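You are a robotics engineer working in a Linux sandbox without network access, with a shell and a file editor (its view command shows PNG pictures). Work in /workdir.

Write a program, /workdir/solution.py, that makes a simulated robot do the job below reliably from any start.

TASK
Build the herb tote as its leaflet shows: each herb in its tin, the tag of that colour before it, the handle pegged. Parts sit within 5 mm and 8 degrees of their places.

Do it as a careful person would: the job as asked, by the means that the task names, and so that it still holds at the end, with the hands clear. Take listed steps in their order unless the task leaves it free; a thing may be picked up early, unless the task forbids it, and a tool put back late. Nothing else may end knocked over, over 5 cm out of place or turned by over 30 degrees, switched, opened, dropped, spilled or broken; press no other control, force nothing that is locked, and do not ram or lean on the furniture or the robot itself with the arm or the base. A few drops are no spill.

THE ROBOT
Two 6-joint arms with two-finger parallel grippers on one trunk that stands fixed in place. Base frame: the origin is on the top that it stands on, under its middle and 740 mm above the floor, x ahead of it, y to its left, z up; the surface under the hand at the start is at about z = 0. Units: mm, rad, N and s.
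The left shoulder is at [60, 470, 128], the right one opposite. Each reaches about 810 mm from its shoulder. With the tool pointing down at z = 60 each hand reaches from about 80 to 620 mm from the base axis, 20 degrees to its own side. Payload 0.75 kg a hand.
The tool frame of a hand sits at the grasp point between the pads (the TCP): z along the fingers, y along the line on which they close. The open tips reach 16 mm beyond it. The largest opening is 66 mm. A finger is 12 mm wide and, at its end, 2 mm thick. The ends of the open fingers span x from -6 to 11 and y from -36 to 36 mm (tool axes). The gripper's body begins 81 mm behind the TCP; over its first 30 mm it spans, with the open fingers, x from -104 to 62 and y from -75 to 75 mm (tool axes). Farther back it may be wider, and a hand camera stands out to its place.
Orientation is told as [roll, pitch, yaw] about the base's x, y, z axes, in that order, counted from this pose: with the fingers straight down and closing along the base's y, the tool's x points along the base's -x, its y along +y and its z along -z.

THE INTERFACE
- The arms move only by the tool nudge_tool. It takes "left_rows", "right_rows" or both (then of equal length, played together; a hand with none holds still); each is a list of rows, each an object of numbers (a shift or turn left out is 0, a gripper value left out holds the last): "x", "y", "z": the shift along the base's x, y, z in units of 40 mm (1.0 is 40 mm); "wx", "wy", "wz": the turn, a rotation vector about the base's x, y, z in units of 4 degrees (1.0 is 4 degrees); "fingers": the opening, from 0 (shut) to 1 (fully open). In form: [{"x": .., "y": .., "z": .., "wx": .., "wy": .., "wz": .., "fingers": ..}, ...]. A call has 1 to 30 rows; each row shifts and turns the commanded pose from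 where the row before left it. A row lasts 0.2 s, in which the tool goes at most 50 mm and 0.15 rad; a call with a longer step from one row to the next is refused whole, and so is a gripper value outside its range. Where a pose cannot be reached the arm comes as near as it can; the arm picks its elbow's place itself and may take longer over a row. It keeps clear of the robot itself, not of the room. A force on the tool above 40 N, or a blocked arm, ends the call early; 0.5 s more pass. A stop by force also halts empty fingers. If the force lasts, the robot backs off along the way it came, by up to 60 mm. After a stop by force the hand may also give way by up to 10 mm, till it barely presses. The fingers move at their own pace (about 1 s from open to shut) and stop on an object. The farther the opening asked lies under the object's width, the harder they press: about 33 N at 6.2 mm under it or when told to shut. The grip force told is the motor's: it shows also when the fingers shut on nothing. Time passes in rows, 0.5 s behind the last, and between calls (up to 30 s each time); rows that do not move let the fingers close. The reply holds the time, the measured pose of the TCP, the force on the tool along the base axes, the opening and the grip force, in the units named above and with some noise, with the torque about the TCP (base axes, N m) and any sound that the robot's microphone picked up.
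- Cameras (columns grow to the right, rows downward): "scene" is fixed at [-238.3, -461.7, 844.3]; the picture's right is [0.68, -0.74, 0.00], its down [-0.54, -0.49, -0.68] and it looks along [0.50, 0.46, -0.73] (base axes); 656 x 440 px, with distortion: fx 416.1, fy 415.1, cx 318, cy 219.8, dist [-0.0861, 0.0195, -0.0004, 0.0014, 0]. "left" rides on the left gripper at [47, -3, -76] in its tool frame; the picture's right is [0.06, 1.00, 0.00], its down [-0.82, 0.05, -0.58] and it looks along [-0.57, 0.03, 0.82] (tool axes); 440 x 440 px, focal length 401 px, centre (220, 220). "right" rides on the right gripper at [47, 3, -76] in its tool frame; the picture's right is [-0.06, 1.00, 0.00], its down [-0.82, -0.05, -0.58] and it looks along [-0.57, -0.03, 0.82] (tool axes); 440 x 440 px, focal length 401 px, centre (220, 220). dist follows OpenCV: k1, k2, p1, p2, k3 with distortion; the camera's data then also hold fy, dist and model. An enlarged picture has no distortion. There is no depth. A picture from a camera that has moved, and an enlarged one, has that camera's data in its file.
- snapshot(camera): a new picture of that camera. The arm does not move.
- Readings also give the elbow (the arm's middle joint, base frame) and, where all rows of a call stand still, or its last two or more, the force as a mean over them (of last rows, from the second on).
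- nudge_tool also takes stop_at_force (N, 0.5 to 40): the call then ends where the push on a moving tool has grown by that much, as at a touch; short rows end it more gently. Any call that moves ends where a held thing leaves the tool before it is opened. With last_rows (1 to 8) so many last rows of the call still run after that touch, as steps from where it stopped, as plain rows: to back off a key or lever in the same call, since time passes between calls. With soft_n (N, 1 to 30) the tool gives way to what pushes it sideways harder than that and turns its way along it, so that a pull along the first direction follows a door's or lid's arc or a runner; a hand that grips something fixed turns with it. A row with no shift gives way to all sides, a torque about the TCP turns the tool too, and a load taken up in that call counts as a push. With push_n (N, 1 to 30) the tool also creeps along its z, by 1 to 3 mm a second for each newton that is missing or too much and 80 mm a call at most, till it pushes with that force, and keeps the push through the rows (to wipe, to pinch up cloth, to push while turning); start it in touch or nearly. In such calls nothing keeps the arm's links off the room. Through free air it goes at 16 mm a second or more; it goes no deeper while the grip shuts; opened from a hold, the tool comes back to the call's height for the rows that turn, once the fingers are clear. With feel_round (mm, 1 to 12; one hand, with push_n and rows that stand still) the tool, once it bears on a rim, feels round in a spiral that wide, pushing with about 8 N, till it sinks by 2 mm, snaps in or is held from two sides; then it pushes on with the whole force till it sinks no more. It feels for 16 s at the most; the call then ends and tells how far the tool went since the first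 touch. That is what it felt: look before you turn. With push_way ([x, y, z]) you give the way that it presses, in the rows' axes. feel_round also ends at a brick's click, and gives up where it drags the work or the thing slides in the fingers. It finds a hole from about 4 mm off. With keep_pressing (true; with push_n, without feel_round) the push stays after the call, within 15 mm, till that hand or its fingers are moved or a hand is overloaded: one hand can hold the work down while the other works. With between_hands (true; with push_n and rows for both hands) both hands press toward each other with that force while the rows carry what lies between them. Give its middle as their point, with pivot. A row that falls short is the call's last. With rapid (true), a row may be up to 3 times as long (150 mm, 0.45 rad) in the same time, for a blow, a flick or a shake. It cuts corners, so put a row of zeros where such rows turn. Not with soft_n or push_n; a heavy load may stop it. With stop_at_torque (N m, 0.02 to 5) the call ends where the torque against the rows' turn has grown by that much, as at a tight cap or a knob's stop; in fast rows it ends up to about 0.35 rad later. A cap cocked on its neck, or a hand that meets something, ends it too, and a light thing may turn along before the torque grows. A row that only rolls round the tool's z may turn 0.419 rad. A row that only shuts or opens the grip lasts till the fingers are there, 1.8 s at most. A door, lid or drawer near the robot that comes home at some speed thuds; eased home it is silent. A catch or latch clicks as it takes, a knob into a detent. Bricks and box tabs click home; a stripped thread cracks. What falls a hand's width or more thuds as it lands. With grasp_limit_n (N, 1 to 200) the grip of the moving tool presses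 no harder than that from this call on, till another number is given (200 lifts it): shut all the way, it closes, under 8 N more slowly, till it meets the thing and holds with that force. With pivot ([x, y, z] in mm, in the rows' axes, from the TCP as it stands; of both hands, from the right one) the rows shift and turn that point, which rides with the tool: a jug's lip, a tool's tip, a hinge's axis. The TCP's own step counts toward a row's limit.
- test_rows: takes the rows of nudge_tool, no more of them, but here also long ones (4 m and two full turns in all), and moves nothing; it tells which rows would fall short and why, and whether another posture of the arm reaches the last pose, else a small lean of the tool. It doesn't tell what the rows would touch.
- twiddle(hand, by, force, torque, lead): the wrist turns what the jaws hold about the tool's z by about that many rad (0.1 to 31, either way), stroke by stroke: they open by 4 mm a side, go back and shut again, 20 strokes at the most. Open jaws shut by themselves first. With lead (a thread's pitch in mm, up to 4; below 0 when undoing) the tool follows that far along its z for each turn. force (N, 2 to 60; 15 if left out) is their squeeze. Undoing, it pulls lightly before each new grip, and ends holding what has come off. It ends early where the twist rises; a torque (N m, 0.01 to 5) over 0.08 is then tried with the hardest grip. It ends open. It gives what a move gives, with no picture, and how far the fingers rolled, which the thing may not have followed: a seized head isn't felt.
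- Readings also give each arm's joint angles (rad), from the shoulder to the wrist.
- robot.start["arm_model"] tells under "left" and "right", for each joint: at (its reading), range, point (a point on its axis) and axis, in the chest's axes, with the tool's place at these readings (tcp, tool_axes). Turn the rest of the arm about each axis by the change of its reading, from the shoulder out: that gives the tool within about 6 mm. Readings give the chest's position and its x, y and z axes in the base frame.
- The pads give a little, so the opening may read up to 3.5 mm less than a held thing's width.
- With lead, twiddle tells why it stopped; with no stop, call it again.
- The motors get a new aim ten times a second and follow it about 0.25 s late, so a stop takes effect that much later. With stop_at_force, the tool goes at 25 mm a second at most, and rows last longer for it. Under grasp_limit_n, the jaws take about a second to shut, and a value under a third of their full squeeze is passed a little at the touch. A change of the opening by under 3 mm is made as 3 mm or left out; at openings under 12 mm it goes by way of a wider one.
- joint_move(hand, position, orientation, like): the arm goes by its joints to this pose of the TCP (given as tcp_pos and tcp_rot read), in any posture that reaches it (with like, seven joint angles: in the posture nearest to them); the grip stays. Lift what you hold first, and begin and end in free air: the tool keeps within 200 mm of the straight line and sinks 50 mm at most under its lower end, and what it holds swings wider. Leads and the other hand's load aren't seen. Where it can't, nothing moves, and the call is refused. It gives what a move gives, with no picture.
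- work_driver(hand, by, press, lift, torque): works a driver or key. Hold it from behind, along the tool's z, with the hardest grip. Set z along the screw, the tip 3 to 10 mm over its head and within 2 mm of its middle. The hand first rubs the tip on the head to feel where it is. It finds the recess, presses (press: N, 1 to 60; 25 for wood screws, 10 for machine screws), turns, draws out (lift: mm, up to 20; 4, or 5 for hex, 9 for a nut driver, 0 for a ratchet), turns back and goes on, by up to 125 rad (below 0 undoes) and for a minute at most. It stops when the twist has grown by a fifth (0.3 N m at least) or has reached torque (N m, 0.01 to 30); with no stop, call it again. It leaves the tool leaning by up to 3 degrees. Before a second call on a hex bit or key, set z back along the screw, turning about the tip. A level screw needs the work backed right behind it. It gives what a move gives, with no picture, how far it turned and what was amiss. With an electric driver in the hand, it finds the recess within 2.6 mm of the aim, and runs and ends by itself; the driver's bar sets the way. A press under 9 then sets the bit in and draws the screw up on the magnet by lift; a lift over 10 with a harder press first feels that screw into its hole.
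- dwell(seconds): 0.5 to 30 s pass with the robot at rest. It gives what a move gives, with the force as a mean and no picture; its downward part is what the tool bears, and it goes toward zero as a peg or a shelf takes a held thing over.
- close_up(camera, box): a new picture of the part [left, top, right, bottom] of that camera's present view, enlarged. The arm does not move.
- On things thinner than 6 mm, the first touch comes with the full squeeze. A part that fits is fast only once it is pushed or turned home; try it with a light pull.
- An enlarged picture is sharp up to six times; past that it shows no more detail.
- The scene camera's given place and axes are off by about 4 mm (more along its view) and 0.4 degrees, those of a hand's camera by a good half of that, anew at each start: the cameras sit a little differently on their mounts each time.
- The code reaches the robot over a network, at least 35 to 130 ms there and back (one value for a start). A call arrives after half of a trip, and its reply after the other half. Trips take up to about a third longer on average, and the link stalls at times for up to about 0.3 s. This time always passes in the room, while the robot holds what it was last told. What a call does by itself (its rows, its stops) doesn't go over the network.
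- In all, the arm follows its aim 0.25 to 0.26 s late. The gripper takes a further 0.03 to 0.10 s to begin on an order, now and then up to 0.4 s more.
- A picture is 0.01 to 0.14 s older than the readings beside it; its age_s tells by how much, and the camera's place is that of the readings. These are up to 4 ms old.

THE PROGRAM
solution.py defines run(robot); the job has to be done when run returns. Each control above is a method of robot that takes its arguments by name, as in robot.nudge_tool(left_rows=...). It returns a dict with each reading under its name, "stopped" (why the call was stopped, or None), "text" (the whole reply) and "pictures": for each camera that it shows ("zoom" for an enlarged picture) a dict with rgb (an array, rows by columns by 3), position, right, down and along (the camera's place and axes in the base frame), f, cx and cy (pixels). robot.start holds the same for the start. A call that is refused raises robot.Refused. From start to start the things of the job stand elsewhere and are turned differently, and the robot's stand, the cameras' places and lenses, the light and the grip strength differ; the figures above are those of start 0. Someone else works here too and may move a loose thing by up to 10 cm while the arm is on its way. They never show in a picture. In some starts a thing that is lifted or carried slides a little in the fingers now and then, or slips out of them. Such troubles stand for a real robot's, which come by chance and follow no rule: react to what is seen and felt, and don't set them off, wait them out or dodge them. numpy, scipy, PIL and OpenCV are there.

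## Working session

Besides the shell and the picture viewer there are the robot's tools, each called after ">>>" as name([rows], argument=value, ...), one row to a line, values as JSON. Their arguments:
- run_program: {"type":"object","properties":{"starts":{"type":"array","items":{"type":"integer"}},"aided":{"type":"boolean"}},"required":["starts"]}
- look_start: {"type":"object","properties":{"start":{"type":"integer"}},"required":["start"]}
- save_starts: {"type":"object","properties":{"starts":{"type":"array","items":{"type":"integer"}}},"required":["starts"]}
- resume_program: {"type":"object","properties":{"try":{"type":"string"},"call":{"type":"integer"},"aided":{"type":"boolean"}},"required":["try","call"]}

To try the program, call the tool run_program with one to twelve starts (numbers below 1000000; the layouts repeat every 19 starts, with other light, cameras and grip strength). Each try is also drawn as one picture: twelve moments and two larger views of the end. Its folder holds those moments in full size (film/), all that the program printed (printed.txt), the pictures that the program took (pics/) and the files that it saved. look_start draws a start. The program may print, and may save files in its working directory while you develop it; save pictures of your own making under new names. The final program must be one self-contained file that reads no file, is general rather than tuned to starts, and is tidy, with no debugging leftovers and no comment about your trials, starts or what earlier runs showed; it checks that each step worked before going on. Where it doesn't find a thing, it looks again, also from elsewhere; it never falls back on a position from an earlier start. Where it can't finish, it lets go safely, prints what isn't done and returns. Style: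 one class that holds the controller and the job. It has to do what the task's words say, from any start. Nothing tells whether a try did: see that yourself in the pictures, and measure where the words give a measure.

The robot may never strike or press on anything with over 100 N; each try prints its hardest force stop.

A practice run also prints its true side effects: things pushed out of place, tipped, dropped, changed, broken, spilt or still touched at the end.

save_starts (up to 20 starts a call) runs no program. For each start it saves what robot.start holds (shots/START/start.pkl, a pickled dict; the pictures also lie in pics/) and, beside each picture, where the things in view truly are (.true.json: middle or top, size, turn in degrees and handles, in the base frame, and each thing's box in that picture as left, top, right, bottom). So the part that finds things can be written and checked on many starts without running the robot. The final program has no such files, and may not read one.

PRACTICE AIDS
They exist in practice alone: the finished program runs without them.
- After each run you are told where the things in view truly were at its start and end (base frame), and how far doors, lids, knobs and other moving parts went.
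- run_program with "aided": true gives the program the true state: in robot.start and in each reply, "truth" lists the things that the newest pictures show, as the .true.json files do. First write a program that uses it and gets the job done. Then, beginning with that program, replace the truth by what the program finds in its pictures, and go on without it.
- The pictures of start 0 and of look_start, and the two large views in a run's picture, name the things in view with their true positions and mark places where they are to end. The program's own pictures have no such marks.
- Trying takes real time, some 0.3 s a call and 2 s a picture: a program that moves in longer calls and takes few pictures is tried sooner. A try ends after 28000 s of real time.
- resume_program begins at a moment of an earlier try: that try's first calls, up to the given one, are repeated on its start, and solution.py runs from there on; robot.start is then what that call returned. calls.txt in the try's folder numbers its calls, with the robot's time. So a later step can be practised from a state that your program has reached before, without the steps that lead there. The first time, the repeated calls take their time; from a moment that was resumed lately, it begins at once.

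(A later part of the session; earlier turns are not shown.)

```bash
cd /workdir; cat src/25_world.py src/30_camera.py src/35_survey.py
```

```text
    # ---------------------------------------------------------------- the world as solids

    def arm_solids(self, hand, q=None, opening=None):
        frames = self.links(hand, self.joints(hand) if q is None else q)
        return ([(hand, frames[link], solid) for link, solid in ARM_SOLIDS if link < 5]
                + hand_solids(frames[5], self.width[hand] if opening is None else opening))

    @staticmethod
    def fixed_solids():
        return ([("robot", np.eye(4), solid) for solid in TRUNK]
                + [("robot", pose(SHOULDER[hand] * [1, 1, 0]), solid) for hand in HANDS for solid in FOOT])

    def part_solids(self, without=()):
        return [(name, self.where(name), solid) for name, part in self.parts.items()
                if name not in without for solid in part.shape.solids]

    def where(self, name):
        for hand, hold in self.held.items():
            if hold.name == name:
                return self.tool(hand) @ hold.grip
        return self.parts[name].pose

    def obstacles(self, hand, without=(), other_arm=True):
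        """All that this arm has to keep clear of, apart from what it holds."""
        without = list(without) + ([self.held[hand].name] if hand in self.held else [])
        placed = [("room", np.eye(4), solid) for solid in [TABLE] + self.room]
        placed += [("robot", np.eye(4), solid) for solid in KEEP_OUT]
        placed += [(name, frame, solid) for name, frame in self.fallen.items()
                   for solid in SHAPES[kind_of(name)].solids]
        return gather(self.part_solids(without) + self.fixed_solids() + placed
                      + (self.arm_solids(OTHER[hand]) if other_arm else []))

    def load(self, hand):
        hold = self.held.get(hand)
        return apply(hold.grip, self.parts[hold.name].shape.dots) if hold else None

    def clearance(self, hand, q, world, balls, enough=25.0):
        """The least gap of the arm, at each set of joint angles, to the world and to itself."""
        frames = self.links(hand, np.atleast_2d(q))
        near = apply(frames[5], balls[:, :3])
        arm = [(apply(frames[link], part[:, :3]), part[:, 3] + 4) for link, part in ARM_BALLS[2:] if link < 5]
        points = np.concatenate([near] + [at for at, _ in arm], 1)
        gap = gaps(world, points, np.concatenate([balls[:, 3]] + [radius for _, radius in arm]), enough)
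        for link, length, radius in ((1, 300, 42), (2, 235, 30)):
            local = apply(inverse(frames[link]), near)
            local[..., 2] -= np.clip(local[..., 2], 0, length)
            gap = np.minimum(gap, 3 * ((np.linalg.norm(local, axis=-1) - balls[:, 3]).min(1) - radius + 4))
        return gap

    def route(self, hand, goal, world, balls):
        """Joint waypoints to a goal through free air, or None. Trees grow from both ends, ever closer to things."""
        reach = SWING + 0.6 * max(0.0, np.linalg.norm(balls[:, :3], axis=1).max() - 150)
        ends = np.array([self.joints(hand), goal])
        at_ends, margin, lane = self.clearance(hand, ends, world, balls), 18.0, 0.0

        def free_share(a, b):
            """How much of each straight way between two postures is free."""
            a, b = np.broadcast_arrays(a, b)
            counts, done = np.ceil(np.abs(b - a) @ reach / 18 + 1e-6), np.zeros(len(a))
            rows = np.arange(len(a))
            while len(rows):
                shares = np.minimum((done[rows, None] + np.arange(1, 7)) / counts[rows, None], 1)
                q = (a[rows, None] + shares[..., None] * (b - a)[rows, None]).reshape(-1, 6)
                beyond = np.maximum(np.abs(q[:, None] - ends) @ reach - lane, 0)
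                needed = np.minimum(margin, (at_ends - 1 + 0.08 * beyond).min(1))
                steps = (self.clearance(hand, q, world, balls, margin + 1) > needed).reshape(-1, 6).cumprod(1).sum(1)
                done[rows] += steps
                rows = rows[(steps == 6) & (done[rows] < counts[rows])]
            return np.minimum(done / counts, 1)

        def grow(tree, targets):
            """Extends a tree toward targets. Gives the new nodes' numbers and how far each got."""
            near = np.linalg.norm((tree.nodes - targets[:, None]) * reach, axis=-1).argmin(1)
            shares = free_share(tree.nodes[near], targets)[:, None]
            tree.nodes = np.vstack([tree.nodes, tree.nodes[near] + shares * (targets - tree.nodes[near])])
            tree.parents += list(near)
            return np.arange(-len(targets), 0) + len(tree.nodes), shares[:, 0]

        def branch(tree, node):
            return [tree.nodes[node]] + (branch(tree, tree.parents[node]) if node else [])

        def shortened(path):
            path, kept = np.vstack([np.linspace(a, b, 3)[:2] for a, b in zip(path, path[1:])] + [path[-1]]), [0]
            while kept[-1] < len(path) - 1:
                whole = np.flatnonzero(free_share(path[kept[-1]], path[kept[-1] + 1:]) == 1)
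                kept.append(kept[-1] + 1 + whole.max(initial=0))
            return path[kept]

        trees = [Record(nodes=end[None], parents=[0]) for end in ends]
        if free_share(ends[:1], ends[1:]) == 1:
            return ends[1:]
        for turn in range(90):
            tree, other = trees[turn % 2], trees[1 - turn % 2]
            margin, lane = np.clip(21 - turn / 3, 8, 18), np.clip(6 * turn - 20, 0, 70)
            q = tree.nodes[self.random.integers(len(tree.nodes), size=30)]
            shifted = pose(self.random.normal(size=(15, 3)) * 45 + 35 * Z) @ self.tool(hand, q[:15]) @ pose(-15 * Z)
            shifted[:2] = pose(50 * Z) @ self.tool(hand, q[0]), self.tool(hand, q[1]) @ pose(-50 * Z)
            bent = q[15:] + self.random.normal(size=(15, 6)) * 45 / np.maximum(reach, 130)
            q = np.vstack([self.solve(hand, shifted), bent])
            q = self.random.permutation(q[self.leeway(hand, q) > 0.03])[:16]
            fresh, shares = grow(tree, q)
            fresh = fresh[np.argsort(-shares)[:8]]
            met, shares = grow(other, tree.nodes[fresh])
            if (shares == 1).any():
                path = branch(tree, fresh[shares.argmax()])[::-1] + branch(other, met[shares.argmax()])[1:]
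                return shortened(shortened(path[::2 * (turn % 2) - 1])[::-1])[1:]
        return None

    def travel(self, hand, goal):
        """Goes to a set of joint angles through free air, slower where it is tight. Tells whether it got there.

        A load is given room to sag in the fingers.
        """
        load = self.load(hand)
        load = np.vstack([load, load[::2] - SAGGING * self.tool(hand)[2, :3]]) if hand in self.held else None
        world, balls = self.obstacles(hand), hand_balls(self.width[hand], load)
        path = self.route(hand, goal, world, balls)
        if path is None:
            return False
        path = np.vstack([np.linspace(a, b, int(np.abs(b - a) @ SWING / 30) + 2)[1:]
                          for a, b in zip([self.joints(hand), *path], path)])
        gap = np.pad(self.clearance(hand, path, world, balls), 2, "edge")
        return self.follow(hand, path, np.clip(1.7 * np.min([gap[k:k + len(path)] for k in range(5)], 0), 14, 40))
    # ---------------------------------------------------------------- cameras

    @staticmethod
    def given_pose(picture):
        axes = np.array([picture["right"], picture["down"], picture["along"]], float).T
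        return pose(picture["position"], Rotation.from_matrix(axes).as_matrix())

    def joints_at(self, view, hand):
        """An arm's joint angles when a picture was taken."""
        return self.motors(hand, view.told[hand]) + self.offset[hand]

    def place_view(self, view):
        """Works out where the camera truly was."""
        view.tool = view.given
        if view.camera in HANDS:
            view.tool = self.tool(view.camera, self.joints_at(view, view.camera))
        view.pose = view.tool @ self.mount[view.camera]

    def look(self, camera, window=None):
        """A picture without distortion: all that the camera sees, or an enlarged window of it."""
        height, width = self.lens[camera]["rgb"].shape[:2]
        window = [0, 0, width, height] if window is None else [int(round(edge)) for edge in window]
        picture = self.call("close_up", camera=camera, box=window)["pictures"]["zoom"]
        if camera in HANDS:
            self.told[camera] = self.given_pose(picture) @ inverse(self.given_mount[camera])
            self.read[camera] = self.motors(camera, self.told[camera])
        return self.view_of(camera, picture)

    def view_of(self, camera, picture):
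        """A picture's lens, with the camera and the arms as they stand now."""
        view = Record(camera=camera, rgb=np.ascontiguousarray(picture["rgb"], np.uint8), focal=picture["f"],
                      size=np.array(picture["rgb"].shape[1::-1]), centre=np.array([picture["cx"], picture["cy"]]) - 0.5,
                      given=self.given_pose(picture), told=dict(self.told), width=dict(self.width))
        self.place_view(view)
        return view

    def look_at(self, camera, points, border=1.08):
        """An enlarged picture round some points, or None where the camera can't have them in view."""
        whole = self.view_of(camera, self.lens[camera])
        pixels, size = self.project(whole, points), whole.size
        if ((pixels > 0) & (pixels < size)).all(1).mean() < 0.1:
            return None
        low, high = np.clip(pixels.min(0), 0, size), np.clip(pixels.max(0), 0, size)
        half = size / 2 * np.clip(((high - low) / size).max() * border, 1 / 6, 1)
        middle = np.clip((low + high) / 2, half, size - half)
        return self.look(camera, np.r_[middle - half, middle + half])

    @staticmethod
    def project(view, points):
        local = (points - view.pose[:3, 3]) @ view.pose[:3, :3]
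        return local[..., :2] / np.maximum(local[..., 2:], 1.0) * view.focal + view.centre

    @staticmethod
    def rays(view, pixels):
        return np.c_[(pixels - view.centre) / view.focal, np.ones(len(pixels))] @ view.pose[:3, :3].T

    def aiming(self, hand, eyes, targets, rolls):
        """Joint angles that put the hand's camera at the eyes, facing the targets."""
        along = unit(np.asarray(targets, float) - eyes)
        outward = unit((eyes - SHOULDER[hand]) * [1, 1, 0])
        right = unit(np.cross(-outward - Z, along))
        axes = np.stack([right, np.cross(along, right), along], -1) @ about(Z, rolls)
        return self.solve(hand, pose(eyes, axes) @ inverse(self.mount[hand]))

    def vantages(self, hand, target, near, far, count=5000):
        """Free postures in which the hand's camera faces a spot."""
        ways = unit(self.random.normal(size=(count, 3)))
        ways[:, 2] = np.abs(ways[:, 2])
        eyes = target + ways * self.random.uniform(near, far, (count, 1))
        q = self.aiming(hand, eyes, target, self.random.uniform(-np.pi, np.pi, count))
        q = q[(self.leeway(hand, q) > 0.1) & (q[:, 4] > 0.55) & (np.abs(q[:, 0] + 0.3 * SIDE[hand]) < 1.6)][:160]
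        return q[self.clearance(hand, q, self.obstacles(hand), hand_balls(FULL_OPENING), 36) > 35] if len(q) else q

    # ---------------------------------------------------------------- first look and calibration

    def rest(self, hand):
        """Takes an empty hand out of the way."""
        if hand not in self.held and np.abs(self.joints(hand) - REST[hand]).max() > 0.1:
            self.travel(hand, REST[hand])

    def rise(self):
        """Brings both hands from their start to above all that may stand on the table."""
        for hand in HANDS:
            raised = self.joints(hand) + np.outer(np.arange(0.1, 0.7, 0.05), [0, -1, 0.1, 0, 0.4, 0])
            high = self.tool(hand, raised)[:, 2, 3] > 335
            self.follow(hand, [raised[high.argmax() if high.any() else -1]])
        self.room = list(UNSEEN)
        for hand in HANDS:
            self.rest(hand)

    def table_pictures(self, scatter=0.0):
        """Pictures of the whole table: from above by both hands, and by the fixed camera in enlarged windows."""
        views = []
        for hand in HANDS:
            world, balls = self.obstacles(hand), hand_balls(FULL_OPENING)
            spots = SURVEY * [1, SIDE[hand], 1, 1, SIDE[hand]] + scatter * self.random.uniform(-1, 1, SURVEY.shape)
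            for spot in spots:
                q = self.aiming(hand, spot[:3], np.r_[spot[3:], 0], np.radians(np.arange(-180, 180, 10)))
                q = q[(self.leeway(hand, q) > 0.03) & (self.clearance(hand, q, world, balls) > 15)]
                if len(q) and self.travel(hand, q[np.argmin(np.abs(q - self.joints(hand)) @ SWING)]):
                    views.append(self.look(hand))
            self.rest(hand)
        patch = box((-165, 165), (-125, 125), (0, 60))
        views += [self.look_at("scene", patch + (x, y, 0)) for x in (190, 520) for y in range(-400, 700, 250)]
        return [view for view in views if view]

    def leaflet_pictures(self):
        views = []
        for hand in HANDS:
            for q in self.leaflet_postures(hand, self.obstacles(hand), hand_balls(FULL_OPENING)):
                if self.travel(hand, q):
                    views.append(self.look(hand, (45, 45, 395, 395)))
            self.rest(hand)
        views.append(self.look_at("scene", LEAFLET_ZONE + box((-80, 80), (-260, 300), (-130, 130))))
        return [view for view in views if view]

    def leaflet_postures(self, hand, world, balls, count=10):
        """Postures, as unlike as can be, in which the hand's camera faces the leaflet."""
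        eyes = self.random.uniform((100, -450, 280), (560, 500, 620), (9000, 3))
        away = np.linalg.norm(eyes - LEAFLET_ZONE, axis=1)
        eyes = eyes[(away > 330) & (away < 560) & (unit(eyes - LEAFLET_ZONE) @ LEAFLET_FACING > 0.68)]
        q = self.aiming(hand, eyes, LEAFLET_ZONE, self.random.uniform(-np.pi, np.pi, len(eyes)))
        q = q[(self.leeway(hand, q) > 0.08) & (q[:, 4] > 0.6) & (np.abs(q[:, 2] - 1.55) < 0.8)][:500]
        q = q[self.clearance(hand, q, world, balls) > 20]
        chosen = [q[0]]
        while len(chosen) <= count:
            distance = np.linalg.norm((q[:, None] - chosen) * [1.5, 1.5, 1.2, 1, 1.2, 0.6], axis=-1)
            chosen.append(q[distance.min(1).argmax()])
        chosen, tour = chosen[1:], [self.joints(hand)]
        while chosen:
            tour.append(chosen.pop(np.argmin(np.abs(chosen - tour[-1]) @ SWING)))
        return tour[1:]

    def leaflet_matches(self, views):
        """Spots of the leaflet's print that show in two pictures: both pictures' numbers, both pixels."""
        sift, matcher, rows = cv2.SIFT_create(900), cv2.BFMatcher(), []
        found = [sift.detectAndCompute(cv2.cvtColor(view.rgb, cv2.COLOR_RGB2GRAY), None) for view in views]
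        for a, b in itertools.combinations([k for k, (spots, _) in enumerate(found) if len(spots) > 30], 2):
            pixels = np.array([found[a][0][best.queryIdx].pt + found[b][0][best.trainIdx].pt
                               for best, second in matcher.knnMatch(found[a][1], found[b][1], k=2)
                               if best.distance < 0.75 * second.distance])
            if len(pixels) >= 25:
                agree = np.flatnonzero(cv2.findHomography(pixels[:, :2], pixels[:, 2:], cv2.RANSAC, 1.2)[1])
                if len(agree) >= 20:
                    rows += [np.r_[a, b, pair - 0.25] for pair in pixels[self.random.permutation(agree)[:25]]]
        return np.array(rows).reshape(-1, 6)

    def calibrate(self, views):
        """Finds the joints' offsets, the cameras' mounts and the leaflet, from pictures of its flat print."""
        matches = self.leaflet_matches(views)
        if len(matches) < 500:
            return False
        first, second = matches[:, :2].T.astype(int)
        focal, centre = np.array([[view.focal] for view in views]), np.array([view.centre for view in views])
        sights = np.c_[(matches[:, 2:4] - centre[first]) / focal[first], np.ones(len(first))]
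        on_hand = np.repeat([4.0, 0.004], 3)
        spread = np.r_[np.full(12, 0.03), on_hand, on_hand, 1.7 * on_hand, 200, 0.5, 0.5,
                       np.full(6, 5.0), np.full(3 * len(views), 0.002)]

        def misses(scaled):
            values = scaled * spread
            self.offset = dict(zip(HANDS, values[:12].reshape(2, 6)))
            self.shift = dict(zip(HANDS, values[33:39].reshape(2, 3)))
            for camera, step in zip(HANDS + ("scene",), values[12:30].reshape(3, 6)):
                self.mount[camera] = moved(self.given_mount[camera], step)
            for view in views:
                self.place_view(view)
            frames = np.array([view.pose for view in views])
            eyes, axes = frames[:, :3, 3], spin(values[39:].reshape(-1, 3)) @ frames[:, :3, :3]
            facing = spin(np.r_[0, values[31:33]]) @ LEAFLET_FACING
            rays = np.einsum("nij,nj->ni", axes[first], sights)
            depth = ((LEAFLET_ZONE - eyes[first]) @ facing + values[30]) / (rays @ facing)
            spots = eyes[first] + rays * depth[:, None]
            local = np.einsum("nji,nj->ni", axes[second], spots - eyes[second])
            pixels = local[:, :2] / local[:, 2:] * focal[second] + centre[second]
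            return np.r_[(pixels - matches[:, 4:]).ravel() / 0.8, scaled], spots, facing

        scaled = np.zeros(len(spread))
        for turn in range(7):
            miss = misses(scaled)[0]
            slope = np.array([misses(scaled + 1e-4 * along)[0] - miss for along in np.eye(len(scaled))]) / 1e-4
            slope[33:39, :2 * len(matches)] *= turn > 2
            weight = np.where(np.arange(len(miss)) < 2 * len(matches), 1 / (1 + (turn > 1) * miss ** 2 / 4), 1)
            scaled = scaled - np.linalg.solve((slope * weight) @ slope.T, slope @ (weight * miss))
        miss, spots, facing = misses(scaled)
        across = unit(np.cross(Z, facing))
        up = np.cross(facing, across)
        foot = spots.mean(0) - up * spots[:, 2].mean() / up[2]
        foot += across * np.percentile((spots - foot) @ across, (0.3, 99.7)).mean()
        sheet = foot + box((-222, 222), (0, 303), (2,)) @ np.array([across, up, facing])
        self.leaflet = convex(np.vstack([sheet, sheet[1::2] * [1, 1, 0] - 60 * facing * [1, 1, 0]]))
        self.wall = convex(box((sheet[1::2, 0].mean() + 50, 1000), (-1200, 1200), (0, 1200)))
        for hand in HANDS:
            change = self.motors(hand, self.told[hand]) - self.read[hand]
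            self.read[hand], self.aim[hand] = self.read[hand] + change, self.aim[hand] + change
        return np.median(np.abs(miss)) < 1

    def level(self, views):
        """Shifts each arm and the fixed camera so that all see the tote's floor at one place, flat on the table."""
        floor = self.parts["floor"]
        across = unit(floor.pose[:3, 1] * [1, 1, 0]) * np.sign(floor.pose[:2, 1] @ floor.pose[:2, 3])
        floor.pose = pose(floor.pose[:3, 3] * [1, 1, 0], np.c_[np.cross(across, Z), across, Z])
        for camera in self.mount:
            own, body = [view for view in views if view.camera == camera], self.body("floor", floor.pose, 2.5, 0.005)
            self.fit([body], own)
            if body.support > 0.45 and body.seen > 100:
                change = floor.pose[:3, 3] - body.pose[:3, 3]
                if camera in HANDS:
                    self.shoulder[camera] = self.shoulder[camera] + change
                else:
                    self.mount[camera] = pose(change @ own[0].given[:3, :3]) @ self.mount[camera]
        for view in views:
            self.place_view(view)
```

```bash
cd /workdir; cat src/55_track.py
```

```text
    # ---------------------------------------------------------------- keeping track of the parts

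    def glance(self, points):
        """Pictures of some points by all the cameras that face them as they stand."""
        return [view for view in (self.look_at(camera, points) for camera in self.mount) if view]

    def visit(self, hand, q, points):
        """The picture, if any, that an empty hand gets of some points from a posture."""
        if not self.travel(hand, q):
            return []
        self.set_fingers(hand, FULL_OPENING)
        return [view for view in [self.look_at(hand, points)] if view]

    def free_hands(self, spot):
        return sorted((hand for hand in HANDS if hand not in self.held), key=lambda hand: -SIDE[hand] * spot[1])

    def surroundings(self, name, spots):
        corners = apply(self.where(name), self.parts[name].shape.corners)
        corners = corners[np.linalg.norm(corners - spots[:, None], axis=-1).min(0) < 240]
        return np.vstack([corners] + [spot + box(*[(-40, 40)] * 3) for spot in spots])

    def insight(self, view, names, worlds, spots):
        """How firmly a view fixes a part, or the first against the others, at each spot: inverse covariances."""
        firm = []
        for name, world in zip(names, worlds):
            points, _, across = self.edges_seen(self.parts[name].shape, self.where(name), view, world)
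            weight = 1 / (1 + ((points - spots[:, None]) ** 2).sum(-1) / 45 ** 2)
            firm.append(np.einsum("sn,na,nb->sab", weight, across, across) + 1e-3 * np.eye(3))
        doubt = np.linalg.inv(firm[0]) + (np.linalg.inv(sum(firm[1:])) if firm[1:] else 0)
        return np.linalg.inv(doubt + 0.3 ** 2 * np.eye(3))

    def observe(self, names, spots, error, loose=0 * Z):
        """Pictures from as many places as it takes to measure a part, or one against others, with so small an error."""
        region, squash = self.surroundings(names[0], spots), np.eye(3) - 0.7 * np.outer(loose, loose)
        centre = (region.min(0) + region.max(0)) / 2
        near = np.clip(1.15 * np.linalg.norm(np.ptp(region, axis=0)), 180, 400)

        def doubt(known):
            return np.sqrt(np.linalg.eigvalsh(squash @ np.linalg.inv(known) @ squash).mean(0) @ (0.15, 0.15, 0.9))

        def gain(view):
            return self.insight(view, names, [self.blockers(view, [name]) for name in names], spots)

        views = self.glance(region)
        known = sum(map(gain, views), np.tile(np.eye(3) / 9, (len(spots), 1, 1)))
        for hand in self.free_hands(centre):
            if doubt(known) < error:
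                break
            postures, lens = self.vantages(hand, centre, near, near + 170)[:36], self.view_of(hand, self.lens[hand])
            worlds = [self.obstacles(hand, [name]) for name in names]
            gains = [self.insight(Record(**{**vars(lens), "pose": eye}), names, worlds, spots)
                     for eye in self.tool(hand, postures) @ self.mount[hand]]
            for _ in range(min(3, len(gains))):
                costs = [doubt(known + more) for more in gains] + 3e-5 * np.abs(postures - self.joints(hand)) @ SWING
                best = np.argmin(costs)
                if doubt(known) < error or doubt(known + gains[best]) > 0.95 * doubt(known):
                    break
                gains[best] = 0
                for view in self.visit(hand, postures[best], region):
                    views.append(view)
                    known = known + gain(view)
            if len(self.held) < 1 and doubt(known) > 2 * error:
                self.rest(hand)
            else:
                break
        return views

    def tote_edges(self):
        """The floor's edges with those of the slats and tags, which tell better how far it has slid along itself."""
        edges = [SHAPES["floor"].edges]
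        for name in set(SLATS + TAGS).intersection(self.built):
            frame, own = inverse(self.where("floor")) @ self.where(name), self.parts[name].shape.edges
            own = own[np.abs(own[:, 3]) < 0.5]
            edges.append(np.c_[apply(frame, own[:, :3]), own[:, 3:] @ frame[:3, :3].T])
        return np.vstack(edges)

    def tracked(self, name, leeway=1.0):
        """A part as a body to be fitted, with the doubt that goes with how it is held or rests."""
        hand, model = self.holder_of(name), self.parts[name].shape
        size = model.size.max()
        if hand:
            tool, lever = self.tool(hand), np.linalg.norm((self.load(hand) - PADS)[:, ::2], axis=1).max()
            tilt = min(0.07, 3 / size + 0.005)
            body = self.body(name, self.where(name), np.array([2, 1.2, 2]), [tilt, min(0.15, 6 / lever), tilt])
            body.pivot, body.doubt = apply(tool, PADS), np.kron(np.eye(2), tool[:3, :3]) @ body.doubt
        elif name in BOARDS and name in self.built:
            body = self.body(name, self.where(name), 1.2, 0.008)
            body.pivot, hinge = body.pose[:3, 3], body.pose[:3, 1]
            body.doubt[3:, 3:] += 0.028 * np.outer(hinge, hinge)
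        else:
            tilt = 2.5 / size if name != "floor" else 0.003
            body = self.body(name, self.where(name), 1.5, np.array([tilt, tilt, 2.5 / size]))
        if name == "handle" or hand and name in SLATS:
            body.doubt[:3, :3] += 3 * np.outer(body.pose[:3, 0], body.pose[:3, 0])
        if name == "floor" and (self.holder_of("handle") or "handle" in self.built):
            body.doubt[:3, :3] += 4 * np.outer(body.pose[:3, 0], body.pose[:3, 0])
            body.model = Record(**{**vars(model), "edges": self.tote_edges()})
        body.doubt *= leeway
        return body

    def note(self, frames):
        """Takes the measured poses of parts for true. What is built moves with its base."""
        moves = {name: frame @ inverse(self.where(name)) for name, frame in frames.items()}
        for name, place in PLACES.items():
            base = place.base[0] if len(place.base) == 1 else "floor"
            if name in self.built and name not in moves and base in moves:
                moves[name] = moves[base]
                self.parts[name].pose = moves[base] @ self.parts[name].pose
        for name, frame in frames.items():
            self.parts[name].pose, hand = frame, self.holder_of(name)
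            if hand:
                self.held[hand].grip = inverse(self.tool(hand)) @ frame

    def colour_cover(self, names, moves, views):
        """For each of many moves of some parts: how much of them the pictures would then show in their colours."""
        covers = []
        for view, name in itertools.product(views, names):
            model = self.parts[name].shape
            pixels = self.project(view, apply(moves @ self.where(name), model.core[:12 + 100 // len(names)]))
            signs = np.maximum(self.shows(view, model.colours), np.float32(0.4) * self.shows(view, ["black"]))
            covers.append(cv2.remap(signs, np.float32(pixels), None, cv2.INTER_NEAREST, borderValue=0.4).mean(1))
        return np.mean(covers, 0)

    def drifts(self, names, plane, spread, views):
        """The few unlike moves of some parts within a plane, if any, that put them better on their colours."""
        scale = np.array([1, 1, 0.7 * self.parts[names[0]].shape.size.max()])
        steps = spread * self.random.normal(size=(4000, 3)) * np.linspace(0, 2, 4000)[:, None]
        for shake in (5, 2, 0):
            moves = plane @ pose(steps * (1, 1, 0), about(Z, steps[:, 2])) @ inverse(plane)
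            cover = self.colour_cover(names, moves, views) - 0.002 * ((steps / spread) ** 2).sum(1)
            order = np.argsort(-cover)[:300]
            alike = np.linalg.norm((steps[order, None] - steps[order]) * scale, axis=-1) < 9
            order = order[~np.tril(alike, -1).any(1)][:8]
            better = order[(cover[order] > cover[0] + 0.004) & (np.linalg.norm(steps[order] * scale, axis=1) > 6)]
            steps = np.repeat(np.vstack([0 * Z, steps[order]]), 100, 0)
            steps[1:] += shake / scale * self.random.normal(size=steps[1:].shape)
        return moves[better[:4]]

    def follow_tote(self, views):
        """Looks whether the tote as a whole was moved on the table, and notes where to. Tells whether it was."""
        def trial(move):
            self.note({"floor": move @ start})
            bodies = [self.tracked(name, 1.7) for name in names if name in ("floor", *BOARDS, *TINS)]
            self.fit(bodies, views)
            return Record(pose=bodies[0].pose, merit=sum(body.seen * (body.support - 0.35) for body in bodies))

        names, start = ["floor"] + self.built, self.where("floor")
        moves = self.drifts(names, start, (35, 35, 0.15), views)
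        best = max(map(trial, moves), key=lambda each: each.merit, default=None)
        shifted = (best is not None and corner_shift(SHAPES["floor"], best.pose, start) > 6
                   and best.merit > 1.25 * max(trial(np.eye(4)).merit, 0) + 15)
        self.note({"floor": best.pose if shifted else start})
        return shifted

    def rivals(self, body, foremost):
        """Other poses that a fitted part is apt to be in: slid lengthwise, in its seat, or caught above that."""
        name, frames = body.name, []
        if name == "handle" or name in SLATS and foremost:
            far = 30 if self.holder_of(name) and body.support < 0.6 else 12
            frames += list(body.pose @ pose(np.outer(range(-far, far + 1, 6), X)))
        if name in BOARDS + ("floor",) and self.holder_of("handle") and body.support < 0.55:
            frames += list(body.pose @ pose(np.outer(range(-20, 21, 5), X)))
        if name in SLATS + TAGS and name in self.built and body.support < 0.6:
            for left, right in itertools.product(LEDGES if name in SLATS else (0,), repeat=2):
                frames.append(self.seat(name) @ pose((left + right) / 2 * Z, about(Y, (left - right) / (2 * SLOT_X))))
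        return frames

    def measure(self, names, views):
        """Updates the poses of parts from pictures. Tells, for those that they bear out, how well they do.

        A part that fits poorly is sought farther off.
        """
        def merit(body):
            prior = self.tracked(body.name)
            step = step_between(pose(prior.pivot), body.pose @ inverse(prior.pose) @ pose(prior.pivot))
            return body.seen * (body.support - 0.3) - 12 * np.log1p(np.sum(np.linalg.solve(prior.doubt, step) ** 2) / 5)

        def refitted(name, frame, leeway):
            body = self.tracked(name, leeway)
            body.pose = frame
            self.fit([body], result.views)
            return body

        for again in (False, True):
            bodies = [self.tracked(name) for name in dict.fromkeys(names)]
            result, changed = self.fit(bodies, views), False
            doubtful = any(body.name in ["floor"] + self.built and body.seen and body.support < 0.56 for body in bodies)
            if again or not doubtful or not self.follow_tote(result.views):
                break
        for k, body in enumerate(bodies if result else ()):
            if body.seen > 12:
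                start, hand = self.where(body.name), self.holder_of(body.name)
                for leeway in (2, 3.5):
                    if bodies[k].support < 0.58:
                        bodies[k] = max(bodies[k], refitted(body.name, start, leeway), key=merit)
                if hand and bodies[k].support < 0.55:
                    pads = self.tool(hand) @ pose(PADS, about(X, np.pi / 2))
                    for move in self.drifts([body.name], pads, (12, 12, 0.25), views):
                        bodies[k] = max(bodies[k], refitted(body.name, move @ start, 1.3), key=merit)
                rivals = [refitted(body.name, frame, 0.8) for frame in self.rivals(bodies[k], k == 0)]
                rival = max([bodies[k]] + rivals, key=merit)
                if corner_shift(body.model, rival.pose, bodies[k].pose) > 3.5:
                    bodies[k] = rival
            changed |= corner_shift(body.model, bodies[k].pose, body.pose) > 1
            bodies[k].doubt = body.doubt / 2
        if changed:
            self.fit(bodies, views)
        good = [body for body in bodies if body.support > 0.42 and body.seen > max(12, len(body.model.edges) / 11)]
        self.note({body.name: body.pose for body in good})
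        return {body.name: body.support for body in good}

    def colour_shares(self, name, views):
        """How much of a part shows its colour in pictures: where it should be, and a little aside in each direction."""
        model, shown = self.parts[name].shape, []
        points = apply(self.where(name), model.core) + 14 * unit(box(*[(0, -1, 1)] * 3))[:, None]
        for view in views:
            pixels = self.project(view, points).round().astype(int)
            seen = ((pixels >= 0) & (pixels < view.size)).all((0, 2))
            seen[seen] = ~hidden(self.blockers(view, [name]), view.pose[:3, 3], points[0, seen], -2)
            shown.append(self.shows(view, model.colours)[pixels[:, seen, 1], pixels[:, seen, 0]])
        shown = np.hstack(shown)
        return shown.mean(1) if shown.shape[1] > 15 else None

    def colour_fits(self, name, views):
        shares = self.colour_shares(name, views)
        return shares is None or shares[0] > max(0.4, 0.7 * shares.max())

    def look_round(self, centre, radius, count):
        """Pictures of a patch of the table, from sides as unlike as can be."""
        region, near = centre + box((-radius, radius), (-radius, radius), (-20, 20)), np.clip(2.6 * radius, 180, 400)
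        views, ways = [view for view in [self.look_at("scene", region)] if view], [-Z]
        for hand in self.free_hands(centre):
            if len(ways) <= count:
                self.rest(OTHER[hand])
                postures, world = self.vantages(hand, centre, near, near + 110), self.obstacles(hand)
                eyes = (self.tool(hand, postures) @ self.mount[hand])[:, :3, 3]
                clear = [not hidden(world, eye, centre[None] + 45 * unit(eye - centre))[0] for eye in eyes]
                sides = unit(eyes - centre)
                fitness = np.where(clear & (sides[:, 2] > 0.4), 0.5 * sides[:, 2], -9) if len(eyes) else np.zeros(0)
                while len(ways) <= count and (fitness > 0).any():
                    best = np.argmax(fitness + np.linalg.norm(sides[:, None] - ways, axis=-1).min(1))
                    fitness[best], fresh = -9, self.visit(hand, postures[best], region)
                    views, ways = views + fresh, ways + [sides[best]] * len(fresh)
        return views

    def find(self, name, views, centre=None, radius=0, anyhow=False):
        """Searches pictures for a part: resting on the table, round a spot or all over, or else lying anyhow."""
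        area = (TABLE_LOW, TABLE_HIGH) if centre is None else (centre[:2] - radius, centre[:2] + radius)
        found = [(self.search(name, views, area), 0.04), (anyhow and self.rummage(name, views), 0.1)]
        found = [body for body, least in found if body and body.support > 0.46 and body.merit > least]
        if found:
            body = max(found, key=lambda body: body.support)
            self.parts.setdefault(name, Record(shape=body.model, pose=body.pose))
            self.fallen.pop(name, None)
            turned = name == "floor" and body.pose[:3, 0] @ self.where(name)[:3, 0] < 0
            self.note({name: body.pose @ pose(rotation=TWO_WAYS[int(turned)])})
        return bool(found)

    def middle(self, name):
        return apply(self.where(name), self.parts[name].shape.middle)

    def lowest(self, name):
        return apply(self.where(name), self.parts[name].shape.corners)[:, 2].min()

    def key_spots(self, name):
        return apply(self.where(name), PEG_HOLES) if name == "handle" else self.middle(name)[None]

    def confirm(self, name, anyhow=False):
        """Takes a close look at a loose part. Tells whether it is about where it was thought to be."""
        centre = self.middle(name)
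        if name in TAGS and (anyhow or centre[2] < 60):
            views = self.look_round(centre, 40, 4)
            if self.find(name, views, centre, 20, anyhow):
                return True
        else:
            views = self.observe([name], self.key_spots(name), 0.45)
        return self.measure([name], views).get(name, 0) > (SURE if name in SLATS + TAGS else 0)

    def review(self, centre, views):
        """Measures the loose things round a spot again, and takes the parts among them that are gone for fallen."""
        for name in [name for name in self.parts if name not in self.built + ["floor"] and not self.holder_of(name)]:
            near = np.linalg.norm((self.middle(name) - centre)[:2]) < 200
            if near and not self.measure([name], views) and name in PLACES and not self.colour_fits(name, views):
                self.lose(name)

    def lose(self, name):
        """Takes a part for fallen. Till it is found, the arms keep clear of the spot right below where it was."""
        self.fallen[name] = pose(min(20 - self.lowest(name), 0) * Z) @ self.where(name)
        del self.parts[name]

    def last_spot(self, name):
        """The spot just above the table at which a part was last known to be, if any."""
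        frame = self.where(name) if name in self.parts else self.fallen.get(name)
        return None if frame is None else apply(frame, SHAPES[kind_of(name)].middle) * [1, 1, 0] + 20 * Z

    def locate(self, name):
        """Makes sure where a loose part lies now, and searches ever wider if it is gone."""
        if name in self.parts and self.confirm(name):
            return
        centre = self.last_spot(name)
        views = [] if centre is None else self.look_round(centre, 130 + SHAPES[kind_of(name)].size.max() / 4, 6)
        if views and name not in self.parts:
            self.review(centre, views)
        if not (views and self.find(name, views, centre, 140, name != "floor")):
            views += self.table_pictures(40)
            require(self.find(name, views, anyhow=name != "floor"), "it was not found")
        for other in list(self.fallen):
            self.find(other, views, self.last_spot(other), 140, True)
        self.confirm(name, True)
```

```bash
cd /workdir; cat src/50_plan.py
```

```text
    # ---------------------------------------------------------------- planning

    def seat(self, name):
        """The pose in which a part belongs, as its base stands now."""
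        place = PLACES[name]
        frames = [self.where(base) @ pose(place.feature) for base in place.base]
        if len(frames) == 2:
            along, middle = unit(frames[1][:3, 3] - frames[0][:3, 3]), (frames[0][:3, 3] + frames[1][:3, 3]) / 2
            across, foot = unit(np.cross(Z, along)), np.mean([self.where(base)[:3, 3] for base in place.base], 0)
            upright = middle - np.cross(across, Z) * (np.cross(across, Z) @ (middle - foot))
            frames = [pose(upright, np.c_[along, across, np.cross(along, across)])]
        return frames[0] @ pose(place.at)

    def goal(self, name):
        """The poses in which a part may end, and the ways there as moves of those poses."""
        place, seat = PLACES[name], self.seat(name)
        ways = [Record(moves=seat @ way.moves @ inverse(seat), cost=way.cost) for way in place.ways]
        return Record(seats=seat @ place.turns, costs=np.zeros(len(place.turns)), ways=ways)

    def parking(self, name, near, count=14):
        """A goal on free patches of the table, where a part lies as it does now or else as it is apt to."""
        model, world = self.parts[name].shape, self.obstacles("left", [name], other_arm=False)
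        rests = [spin(turn) for turn, lift, _ in model.rests[:1 if name in TINS + HERBS else None] if not lift]
        turns = [self.where(name)[:3, :3]] * (not self.holder_of(name) and name not in BOARDS) + rests
        turns = np.resize(turns if self.bold else turns[0], (2500, 3, 3))
        spots = np.c_[self.random.uniform(*PARKING, (2500, 2)), np.zeros(2500)]
        frames = pose(spots, about(Z, np.arange(2500)) @ turns) @ pose(-model.middle)
        frames[:, 2, 3] -= apply(frames, model.corners)[..., 2].min(1)
        dots, world.planes[world.high[:, 2] <= 0, :, 3] = apply(frames, model.dots[::len(model.dots) // 60 + 1]), 1e6
        outside = ((dots[..., :2] < PARKING[0]) | (dots[..., :2] > PARKING[1])).any((1, 2))
        room = gaps(world, dots, 0, 60.0) - 999 * outside
        best = np.argsort(0.04 * np.linalg.norm(dots.mean(1) - near, axis=1) - room)[:count * (1 + self.bold)]
        best = best[room[best] > 6]
        require(len(best), "there is no room to set it down")
        return Record(seats=frames[best], costs=np.zeros(len(best)),
                      ways=[Record(moves=pose(np.outer((50, 20, drop), Z)), cost=2 * drop) for drop in (0, 4)])

    def stopover(self, name):
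        """A goal on the table, each seat at the cost for one hand alone to take a part from there to its place."""
        goal, grasps, costs = self.parking(name, self.seat(name)[:3, 3], 200), grasps_of(kind_of(name)), []
        seats = self.random.permutation(goal.seats)[:40]
        for hand in HANDS:
            ends = self.placings(hand, name, grasps, self.goal(name))[0] - grasps.cost
            rows = np.argsort(ends + 2 * self.random.random(len(ends)))[:100]
            useful = chosen_rows(grasps, rows)
            costs.append([min(self.pickings(hand, name, useful, seat)[0] + ends[rows]) for seat in seats])
        best = np.argsort(np.min(costs, 0))[:16]
        return Record(seats=seats[best], costs=STOPOVER + np.min(costs, 0)[best], ways=goal.ways)

    def strain(self, hand, q):
        """How awkward postures are: stretched, folded, straight at the wrist or near a limit."""
        leeway = self.leeway(hand, q)
        excess = np.stack([1.0 - q[..., 2], q[..., 2] - 2.3, 0.7 - q[..., 4], 0.6 - 2 * leeway]) / 0.3
        return np.where(leeway > 0.07, (np.maximum(excess, 0) ** 2).sum(0), np.inf)

    def effort(self, hand, world, stops, widths):
        """What it costs to pass through stops, each given as tool poses and the fingers' play about the part.

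        It costs more where the hand has failed before at a pose like the first stop.
        """
        postures = [self.solve(hand, tools) for tools, _ in stops]
        cost, least = np.max([self.strain(hand, q) for q in postures], 0), np.full(len(widths), 14.0)
        for setback in self.setbacks[hand]:
            cost += SETBACK * np.exp(-(((stops[0][0] - setback) / (0.7, 0.7, 0.7, 30)) ** 2).sum((1, 2)))
        for q, (_, play) in zip(postures, stops):
            for width in np.unique(widths):
                rows = np.flatnonzero(np.isfinite(cost) & (widths == width) & (least > 1))
                if len(rows):
                    balls = hand_balls(min(width + play, FULL_OPENING))
                    least[rows] = np.minimum(least[rows], self.clearance(hand, q[rows], world, balls, 14))
        return np.where(least > 1, cost + 32 / np.maximum(least, 1) ** 2, np.inf)

    def workspace(self, hand, name):
        """What a hand has to keep clear of at close quarters with a part. A bold one may graze all but the robot."""
        world = self.obstacles(hand, [name], other_arm=False)
        world.planes[np.isin(world.owners, [herb for herb in HERBS if herb in self.built]), :, 3] += LEAVES_GIVE
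        world.planes[~np.isin(world.owners, "robot"), :, 3] += GRAZE * self.bold
        return world

    def pickings(self, hand, name, grasps, frame):
        """For each grasp: the cost of picking the part up that way from a pose, the fingers' play and their skew."""
        world, costs = self.workspace(hand, name), []
        sunk = np.clip(-apply(frame, self.parts[name].shape.corners)[:, 2].min(), 0, 4)
        world.planes[world.high[:, 2] <= 0, :, 3] += sunk
        manners = [(play, 0) for play in PLAYS] + [(PLAYS[1], skew) for skew in (-SKEW, SKEW) if name == "handle"]
        for play, skew in manners:
            tools = skewed(frame, skew) @ grasps.tool
            stops = [(tools @ pose(-back * Z), play) for back in (0, 18, STANDOFF + grasps.depth[0])]
            stops.append((pose(LIFT * Z) @ tools, 0))
            costs.append(self.effort(hand, world, stops, grasps.span) + 128 / play ** 2 + 30 * abs(skew))
        return np.min(costs, 0) + grasps.cost, *np.array(manners)[np.argmin(costs, 0)].T

    def placings(self, hand, name, grasps, goal):
        """For each grasp: the cost of setting the part in its place, with the numbers of the best way and seat."""
        world, count = self.workspace(hand, name), len(grasps.tool)
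        tools, widths = (goal.seats[:, None] @ grasps.tool).reshape(-1, 4, 4), np.tile(grasps.span, len(goal.seats))
        keys = (tools.reshape(-1, 16) @ np.cos(np.arange(16)) + widths).round(8)
        _, first, back = np.unique(keys, return_index=True, return_inverse=True)
        costs = []
        for way in goal.ways:
            stops = [(way.moves[-1] @ tools[first] @ pose(-away * Z), RELEASE)
                     for away in (0, 18, RETREAT + grasps.depth[0])]
            stops += [(move @ tools[first], 0) for move in way.moves[:-1]]
            costs.append(self.effort(hand, world, stops, widths[first])[back] + way.cost + np.repeat(goal.costs, count))
        costs = np.reshape(costs, (-1, count))
        extra = grasps.cost + LONG_LEVER * (np.abs(grasps.tool[:, 0, 3]) > 95)
        return costs.min(0) + extra, np.divmod(costs.argmin(0), len(goal.seats))

    @staticmethod
    def crowding(grasp, others):
        """What it costs a second hand to take each of some grasps while the first holds, and then leaves, the part."""
        poses = [(grasp.tool @ pose(-back * Z), grasp.span + RELEASE) for back in (0, 20, RETREAT)]
        poses.append((grasp.tool, grasp.width))
        world = gather([entry for each in poses for entry in hand_solids(*each)])
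        dots = np.vstack([apply(tool, hand_balls(opening)[:2 * len(FINGER_DOTS), :3]) for tool, opening in poses])
        wide, least = others.span + PLAYS[0], np.full(len(others.tool), 14.0)
        for back, openings in [(0, others.width)] + [(back, wide) for back in (0, 12, 30, STANDOFF)]:
            tools, rows = others.tool @ pose(-back * Z), np.flatnonzero(least > 2.5)
            least[rows] = np.minimum(least[rows], hand_gaps(world, tools[rows], openings[rows], 14))
            for opening in np.unique(openings[least > 2.5]) if back == 0 else ():
                rows = np.flatnonzero((least > 2.5) & (openings == opening))
                fingers = gather(hand_solids(np.eye(4), opening)[-2 * len(FINGER):])
                least[rows] = np.minimum(least[rows], gaps(fingers, apply(inverse(tools[rows]), dots), 0, 14))
        return np.where(least > 2.5, 70 / np.maximum(least, 1) ** 2, np.inf)

    def meeting(self, name, giver, given, taken):
        """The cost and the part's pose of the best handover between two grasps, high over the table."""
        taker, count, model = OTHER[giver], 1500, self.parts[name].shape
        turns = Rotation.random(count, random_state=2).as_matrix()
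        if len(model.outline) and model.size[0] > 30:
            turns = spin(self.random.normal(size=(count, 3)) * (0.25, 0.25, 0)) @ about(Z, np.arange(count))
        middle = (given.tool[:3, 3] + taken.tool[:3, 3]) / 2
        frames = pose(self.random.uniform((200, -110, 270), (420, 110, 430), (count, 3)), turns) @ pose(-middle)
        stops = [(hand, frames @ grasp.tool @ pose(-back * Z)) for hand, grasp in ((giver, given), (taker, taken))
                 for back in (0, STANDOFF + grasp.depth)]
        postures = [self.solve(hand, tools) for hand, tools in stops]
        cost = sum(self.strain(hand, q) for (hand, _), q in zip(stops, postures)) / 2
        cost += 6 * np.linalg.norm(((model.middle - middle) @ turns.transpose(0, 2, 1))[:, :2], axis=1) / 100
        world = self.obstacles(giver, [name], other_arm=False)
        for k in np.argsort(cost)[:25]:
            if not np.isfinite(cost[k]):
                break
            load = apply(inverse(given.tool), model.dots)
            links = gather(self.arm_solids(giver, postures[0][k])[:7] + self.arm_solids(giver, postures[1][k])[:7])
            taking = np.array([postures[2][k], postures[3][k]])
            if min(self.clearance(giver, postures[0][k], world, hand_balls(given.width, load)).min(),
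                   self.clearance(giver, postures[1][k], world, hand_balls(FULL_OPENING)).min(),
                   self.clearance(taker, taking, world, hand_balls(FULL_OPENING)).min(),
                   self.clearance(taker, taking, links, hand_balls(FULL_OPENING)).min()) > 20:
                return cost[k], frames[k]
        return np.inf, None

    def best_few(self, costs, count):
        """The cheapest rows, with chance deciding between much alike ones."""
        rows = np.argsort(costs + 0.7 * self.random.random(len(costs)))[:count]
        return rows[np.isfinite(costs[rows])]

    def plan(self, name, goal):
        """The cheapest chain of (hand, grasp) that takes a part to its goal, or one of infinite cost."""
        grasps, holder = grasps_of(kind_of(name)), self.holder_of(name)
        ends = {hand: self.placings(hand, name, grasps, goal)[0] for hand in HANDS}
        chains = []
        for hand in [holder] if holder else HANDS:
            if holder:
                firsts, costs = self.present_grasp(hand), np.zeros(1)
                last = self.placings(hand, name, firsts, goal)[0]
            else:
                firsts, last = Record(**vars(grasps)), ends[hand] - grasps.cost
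                costs, firsts.play, firsts.skew = self.pickings(hand, name, grasps, self.where(name))
            k = np.argmin(costs + last)
            chains.append(Record(cost=costs[k] + last[k], steps=[(hand, chosen_rows(firsts, k))], done=True))
            chains += [Record(cost=costs[k], steps=[(hand, chosen_rows(firsts, k))], done=False)
                       for k in self.best_few(costs, 8)]
        best = min((chain for chain in chains if chain.done), key=lambda chain: chain.cost)
        chains = [chain for chain in chains if not chain.done]
        for _ in range(2):
            finished, onward = [], []
            for chain in sorted(chains, key=lambda chain: chain.cost)[:24]:
                taker = OTHER[chain.steps[-1][0]]
                if chain.cost + HANDOVER + min(ends[hand].min() for hand in HANDS) >= best.cost:
                    break
                rows = np.r_[self.best_few(ends[taker], 90), self.best_few(0.15 * grasps.cost, 70)]
                crowding = chain.cost + HANDOVER + self.crowding(chain.steps[-1][1], chosen_rows(grasps, rows))
                for group, costs in ((finished, crowding + ends[taker][rows]), (onward, crowding + grasps.cost[rows])):
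                    group += [Record(cost=costs[k], steps=chain.steps + [(taker, chosen_rows(grasps, rows[k]))])
                              for k in self.best_few(costs, 4)]
            for chain in sorted(finished, key=lambda chain: chain.cost)[:20]:
                chain.meetings = []
                for (giver, given), (_, taken) in zip(chain.steps, chain.steps[1:]):
                    cost, frame = self.meeting(name, giver, given, taken) if chain.cost < best.cost else (0, None)
                    chain.cost, chain.meetings = chain.cost + cost, chain.meetings + [frame]
                best = chain if chain.cost < best.cost else best
            chains = onward
        best.goal = goal
        return best

    def next_leg(self, name):
        """The best chain toward a part's place: all the way, or to a stopover on the table."""
        for self.bold in (False, True):
            chain = self.plan(name, self.goal(name))
            chain.final = True
            if not self.holder_of(name) and chain.cost > STOPOVER + 6:
                detour = self.plan(name, self.stopover(name))
                chain, detour.final = min(chain, detour, key=lambda each: each.cost), False
            if chain.cost < 30:
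                break
        return chain

    def pair_up(self, names):
        """Lets two like parts trade their places in the tote if that makes them easier to put in."""
        costs = []
        for _ in range(2):
            costs.append(sum(min(self.plan(name, self.goal(name)).cost, 30) for name in names))
            self.parts.update(zip(names, [self.parts[name] for name in names[::-1]]))
        if costs[1] < costs[0]:
            self.parts.update(zip(names, [self.parts[name] for name in names[::-1]]))

    def holder_of(self, name):
        return next((hand for hand, hold in self.held.items() if hold.name == name), None)

    def present_grasp(self, hand):
        hold = self.held[hand]
        return Record(tool=inverse(hold.grip)[None], cost=np.zeros(1),
                      **{key: np.array([getattr(hold.grasp, key)]) for key in ("width", "span", "depth")})
```

```bash
cd /workdir; grep -n -E '"""|#' src/40_fit.py src/45_find.py src/47_fallen.py | cut -d: -f3- | cut -c1-130; grep -n -E "print|open\(|import " src/*.py
```

```text
    # ---------------------------------------------------------------- measuring parts by their edges
        """All that may stand between a camera and what it looks at."""
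        """The picture as logarithms of brightness and of two colour ratios."""
        """Points on a part's edges and outline as seen from an eye, and the edges' directions."""
        """The points on a part's edges that a view shows, with the directions along and across the edges."""
        """For points on a part's edges: where across them, within reach, the picture changes, and how much."""
        """How well each of an edge point's marks agrees with that point shifted across its edge."""
        """Tries many poses, given in units of their doubt, for the one that meets the most edges."""
        """Fits the poses of parts to the edges in pictures, and notes how well these bear each one out.
        """
    # ---------------------------------------------------------------- finding parts by their colour
        """Where the rays of every step-th pixel meet a level plane."""
        """Takes each camera's white from the leaflet's paper, and the light's fall-off from the table."""
        """For each pixel, the number of the palette's colour that it shows most likely."""
        """The mask of a picture's pixels that have one of these colours; None stands for any unknown one."""
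        """A view's picture cast on a level grid."""
        """For a grid on a level plane: the share of the pictures in which each spot shows one of these colours."""
        """The poses, in one rest and with the middle in an area, at which a part's outline best covers its colour."""
        """The share of a part that would lie inside other things."""
        """A part to be fitted, with the likely errors of its pose along and about the base's axes."""
        """How far a small part's colour reaches from its middle in each picture, in sixteen directions.
        """
        """The poses that best give a small part, which may lie any way, the outlines seen."""
        """How much darker a tag's face is where its name should be than just below that."""
        """How far pictures bear out which end of a tin is the closed one, which alone shows the tin's colour."""
        """Gives a fitted body its merit: by its colour's cover, its edges, and how little it lies inside others."""
        """The best fit of a part that rests somewhere in an area, or None."""
        """Boxes round the things that are no part of the kit. What has little table round it lies beyond the edge."""
    # ---------------------------------------------------------------- finding a part that has fallen
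        """For a grid above the table: how strongly pictures tell for a part's being at each spot, or against it.
        """
        """How well a part fills out its presence at some poses."""
        """A few unlike poses, each lying any way, at which a part fills out its presence."""
        """By how much a hunch may be off, along and about a part's own axes."""
        """The best fit of a part that may lie any way and on anything, or None."""
        """A pose, and those in which the part looks much the same from afar."""
src/00_head.py:5:import functools
src/00_head.py:6:import itertools
src/00_head.py:7:from types import SimpleNamespace as Record
src/00_head.py:9:import cv2
src/00_head.py:10:import numpy as np
src/00_head.py:11:from scipy.ndimage import map_coordinates
src/00_head.py:12:from scipy.spatial import ConvexHull
src/00_head.py:13:from scipy.spatial.transform import Rotation
src/35_survey.py:62:        """Spots of the leaflet's print that show in two pictures: both pictures' numbers, both pixels."""
src/35_survey.py:76:        """Finds the joints' offsets, the cameras' mounts and the leaflet, from pictures of its flat print."""
src/70_job.py:125:            print(f"The work was stopped: {trouble}.")
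src/70_job.py:128:                print(f"Not in its place: {name} ({self.troubles.get(name, 'an earlier step is not done')}).")
```

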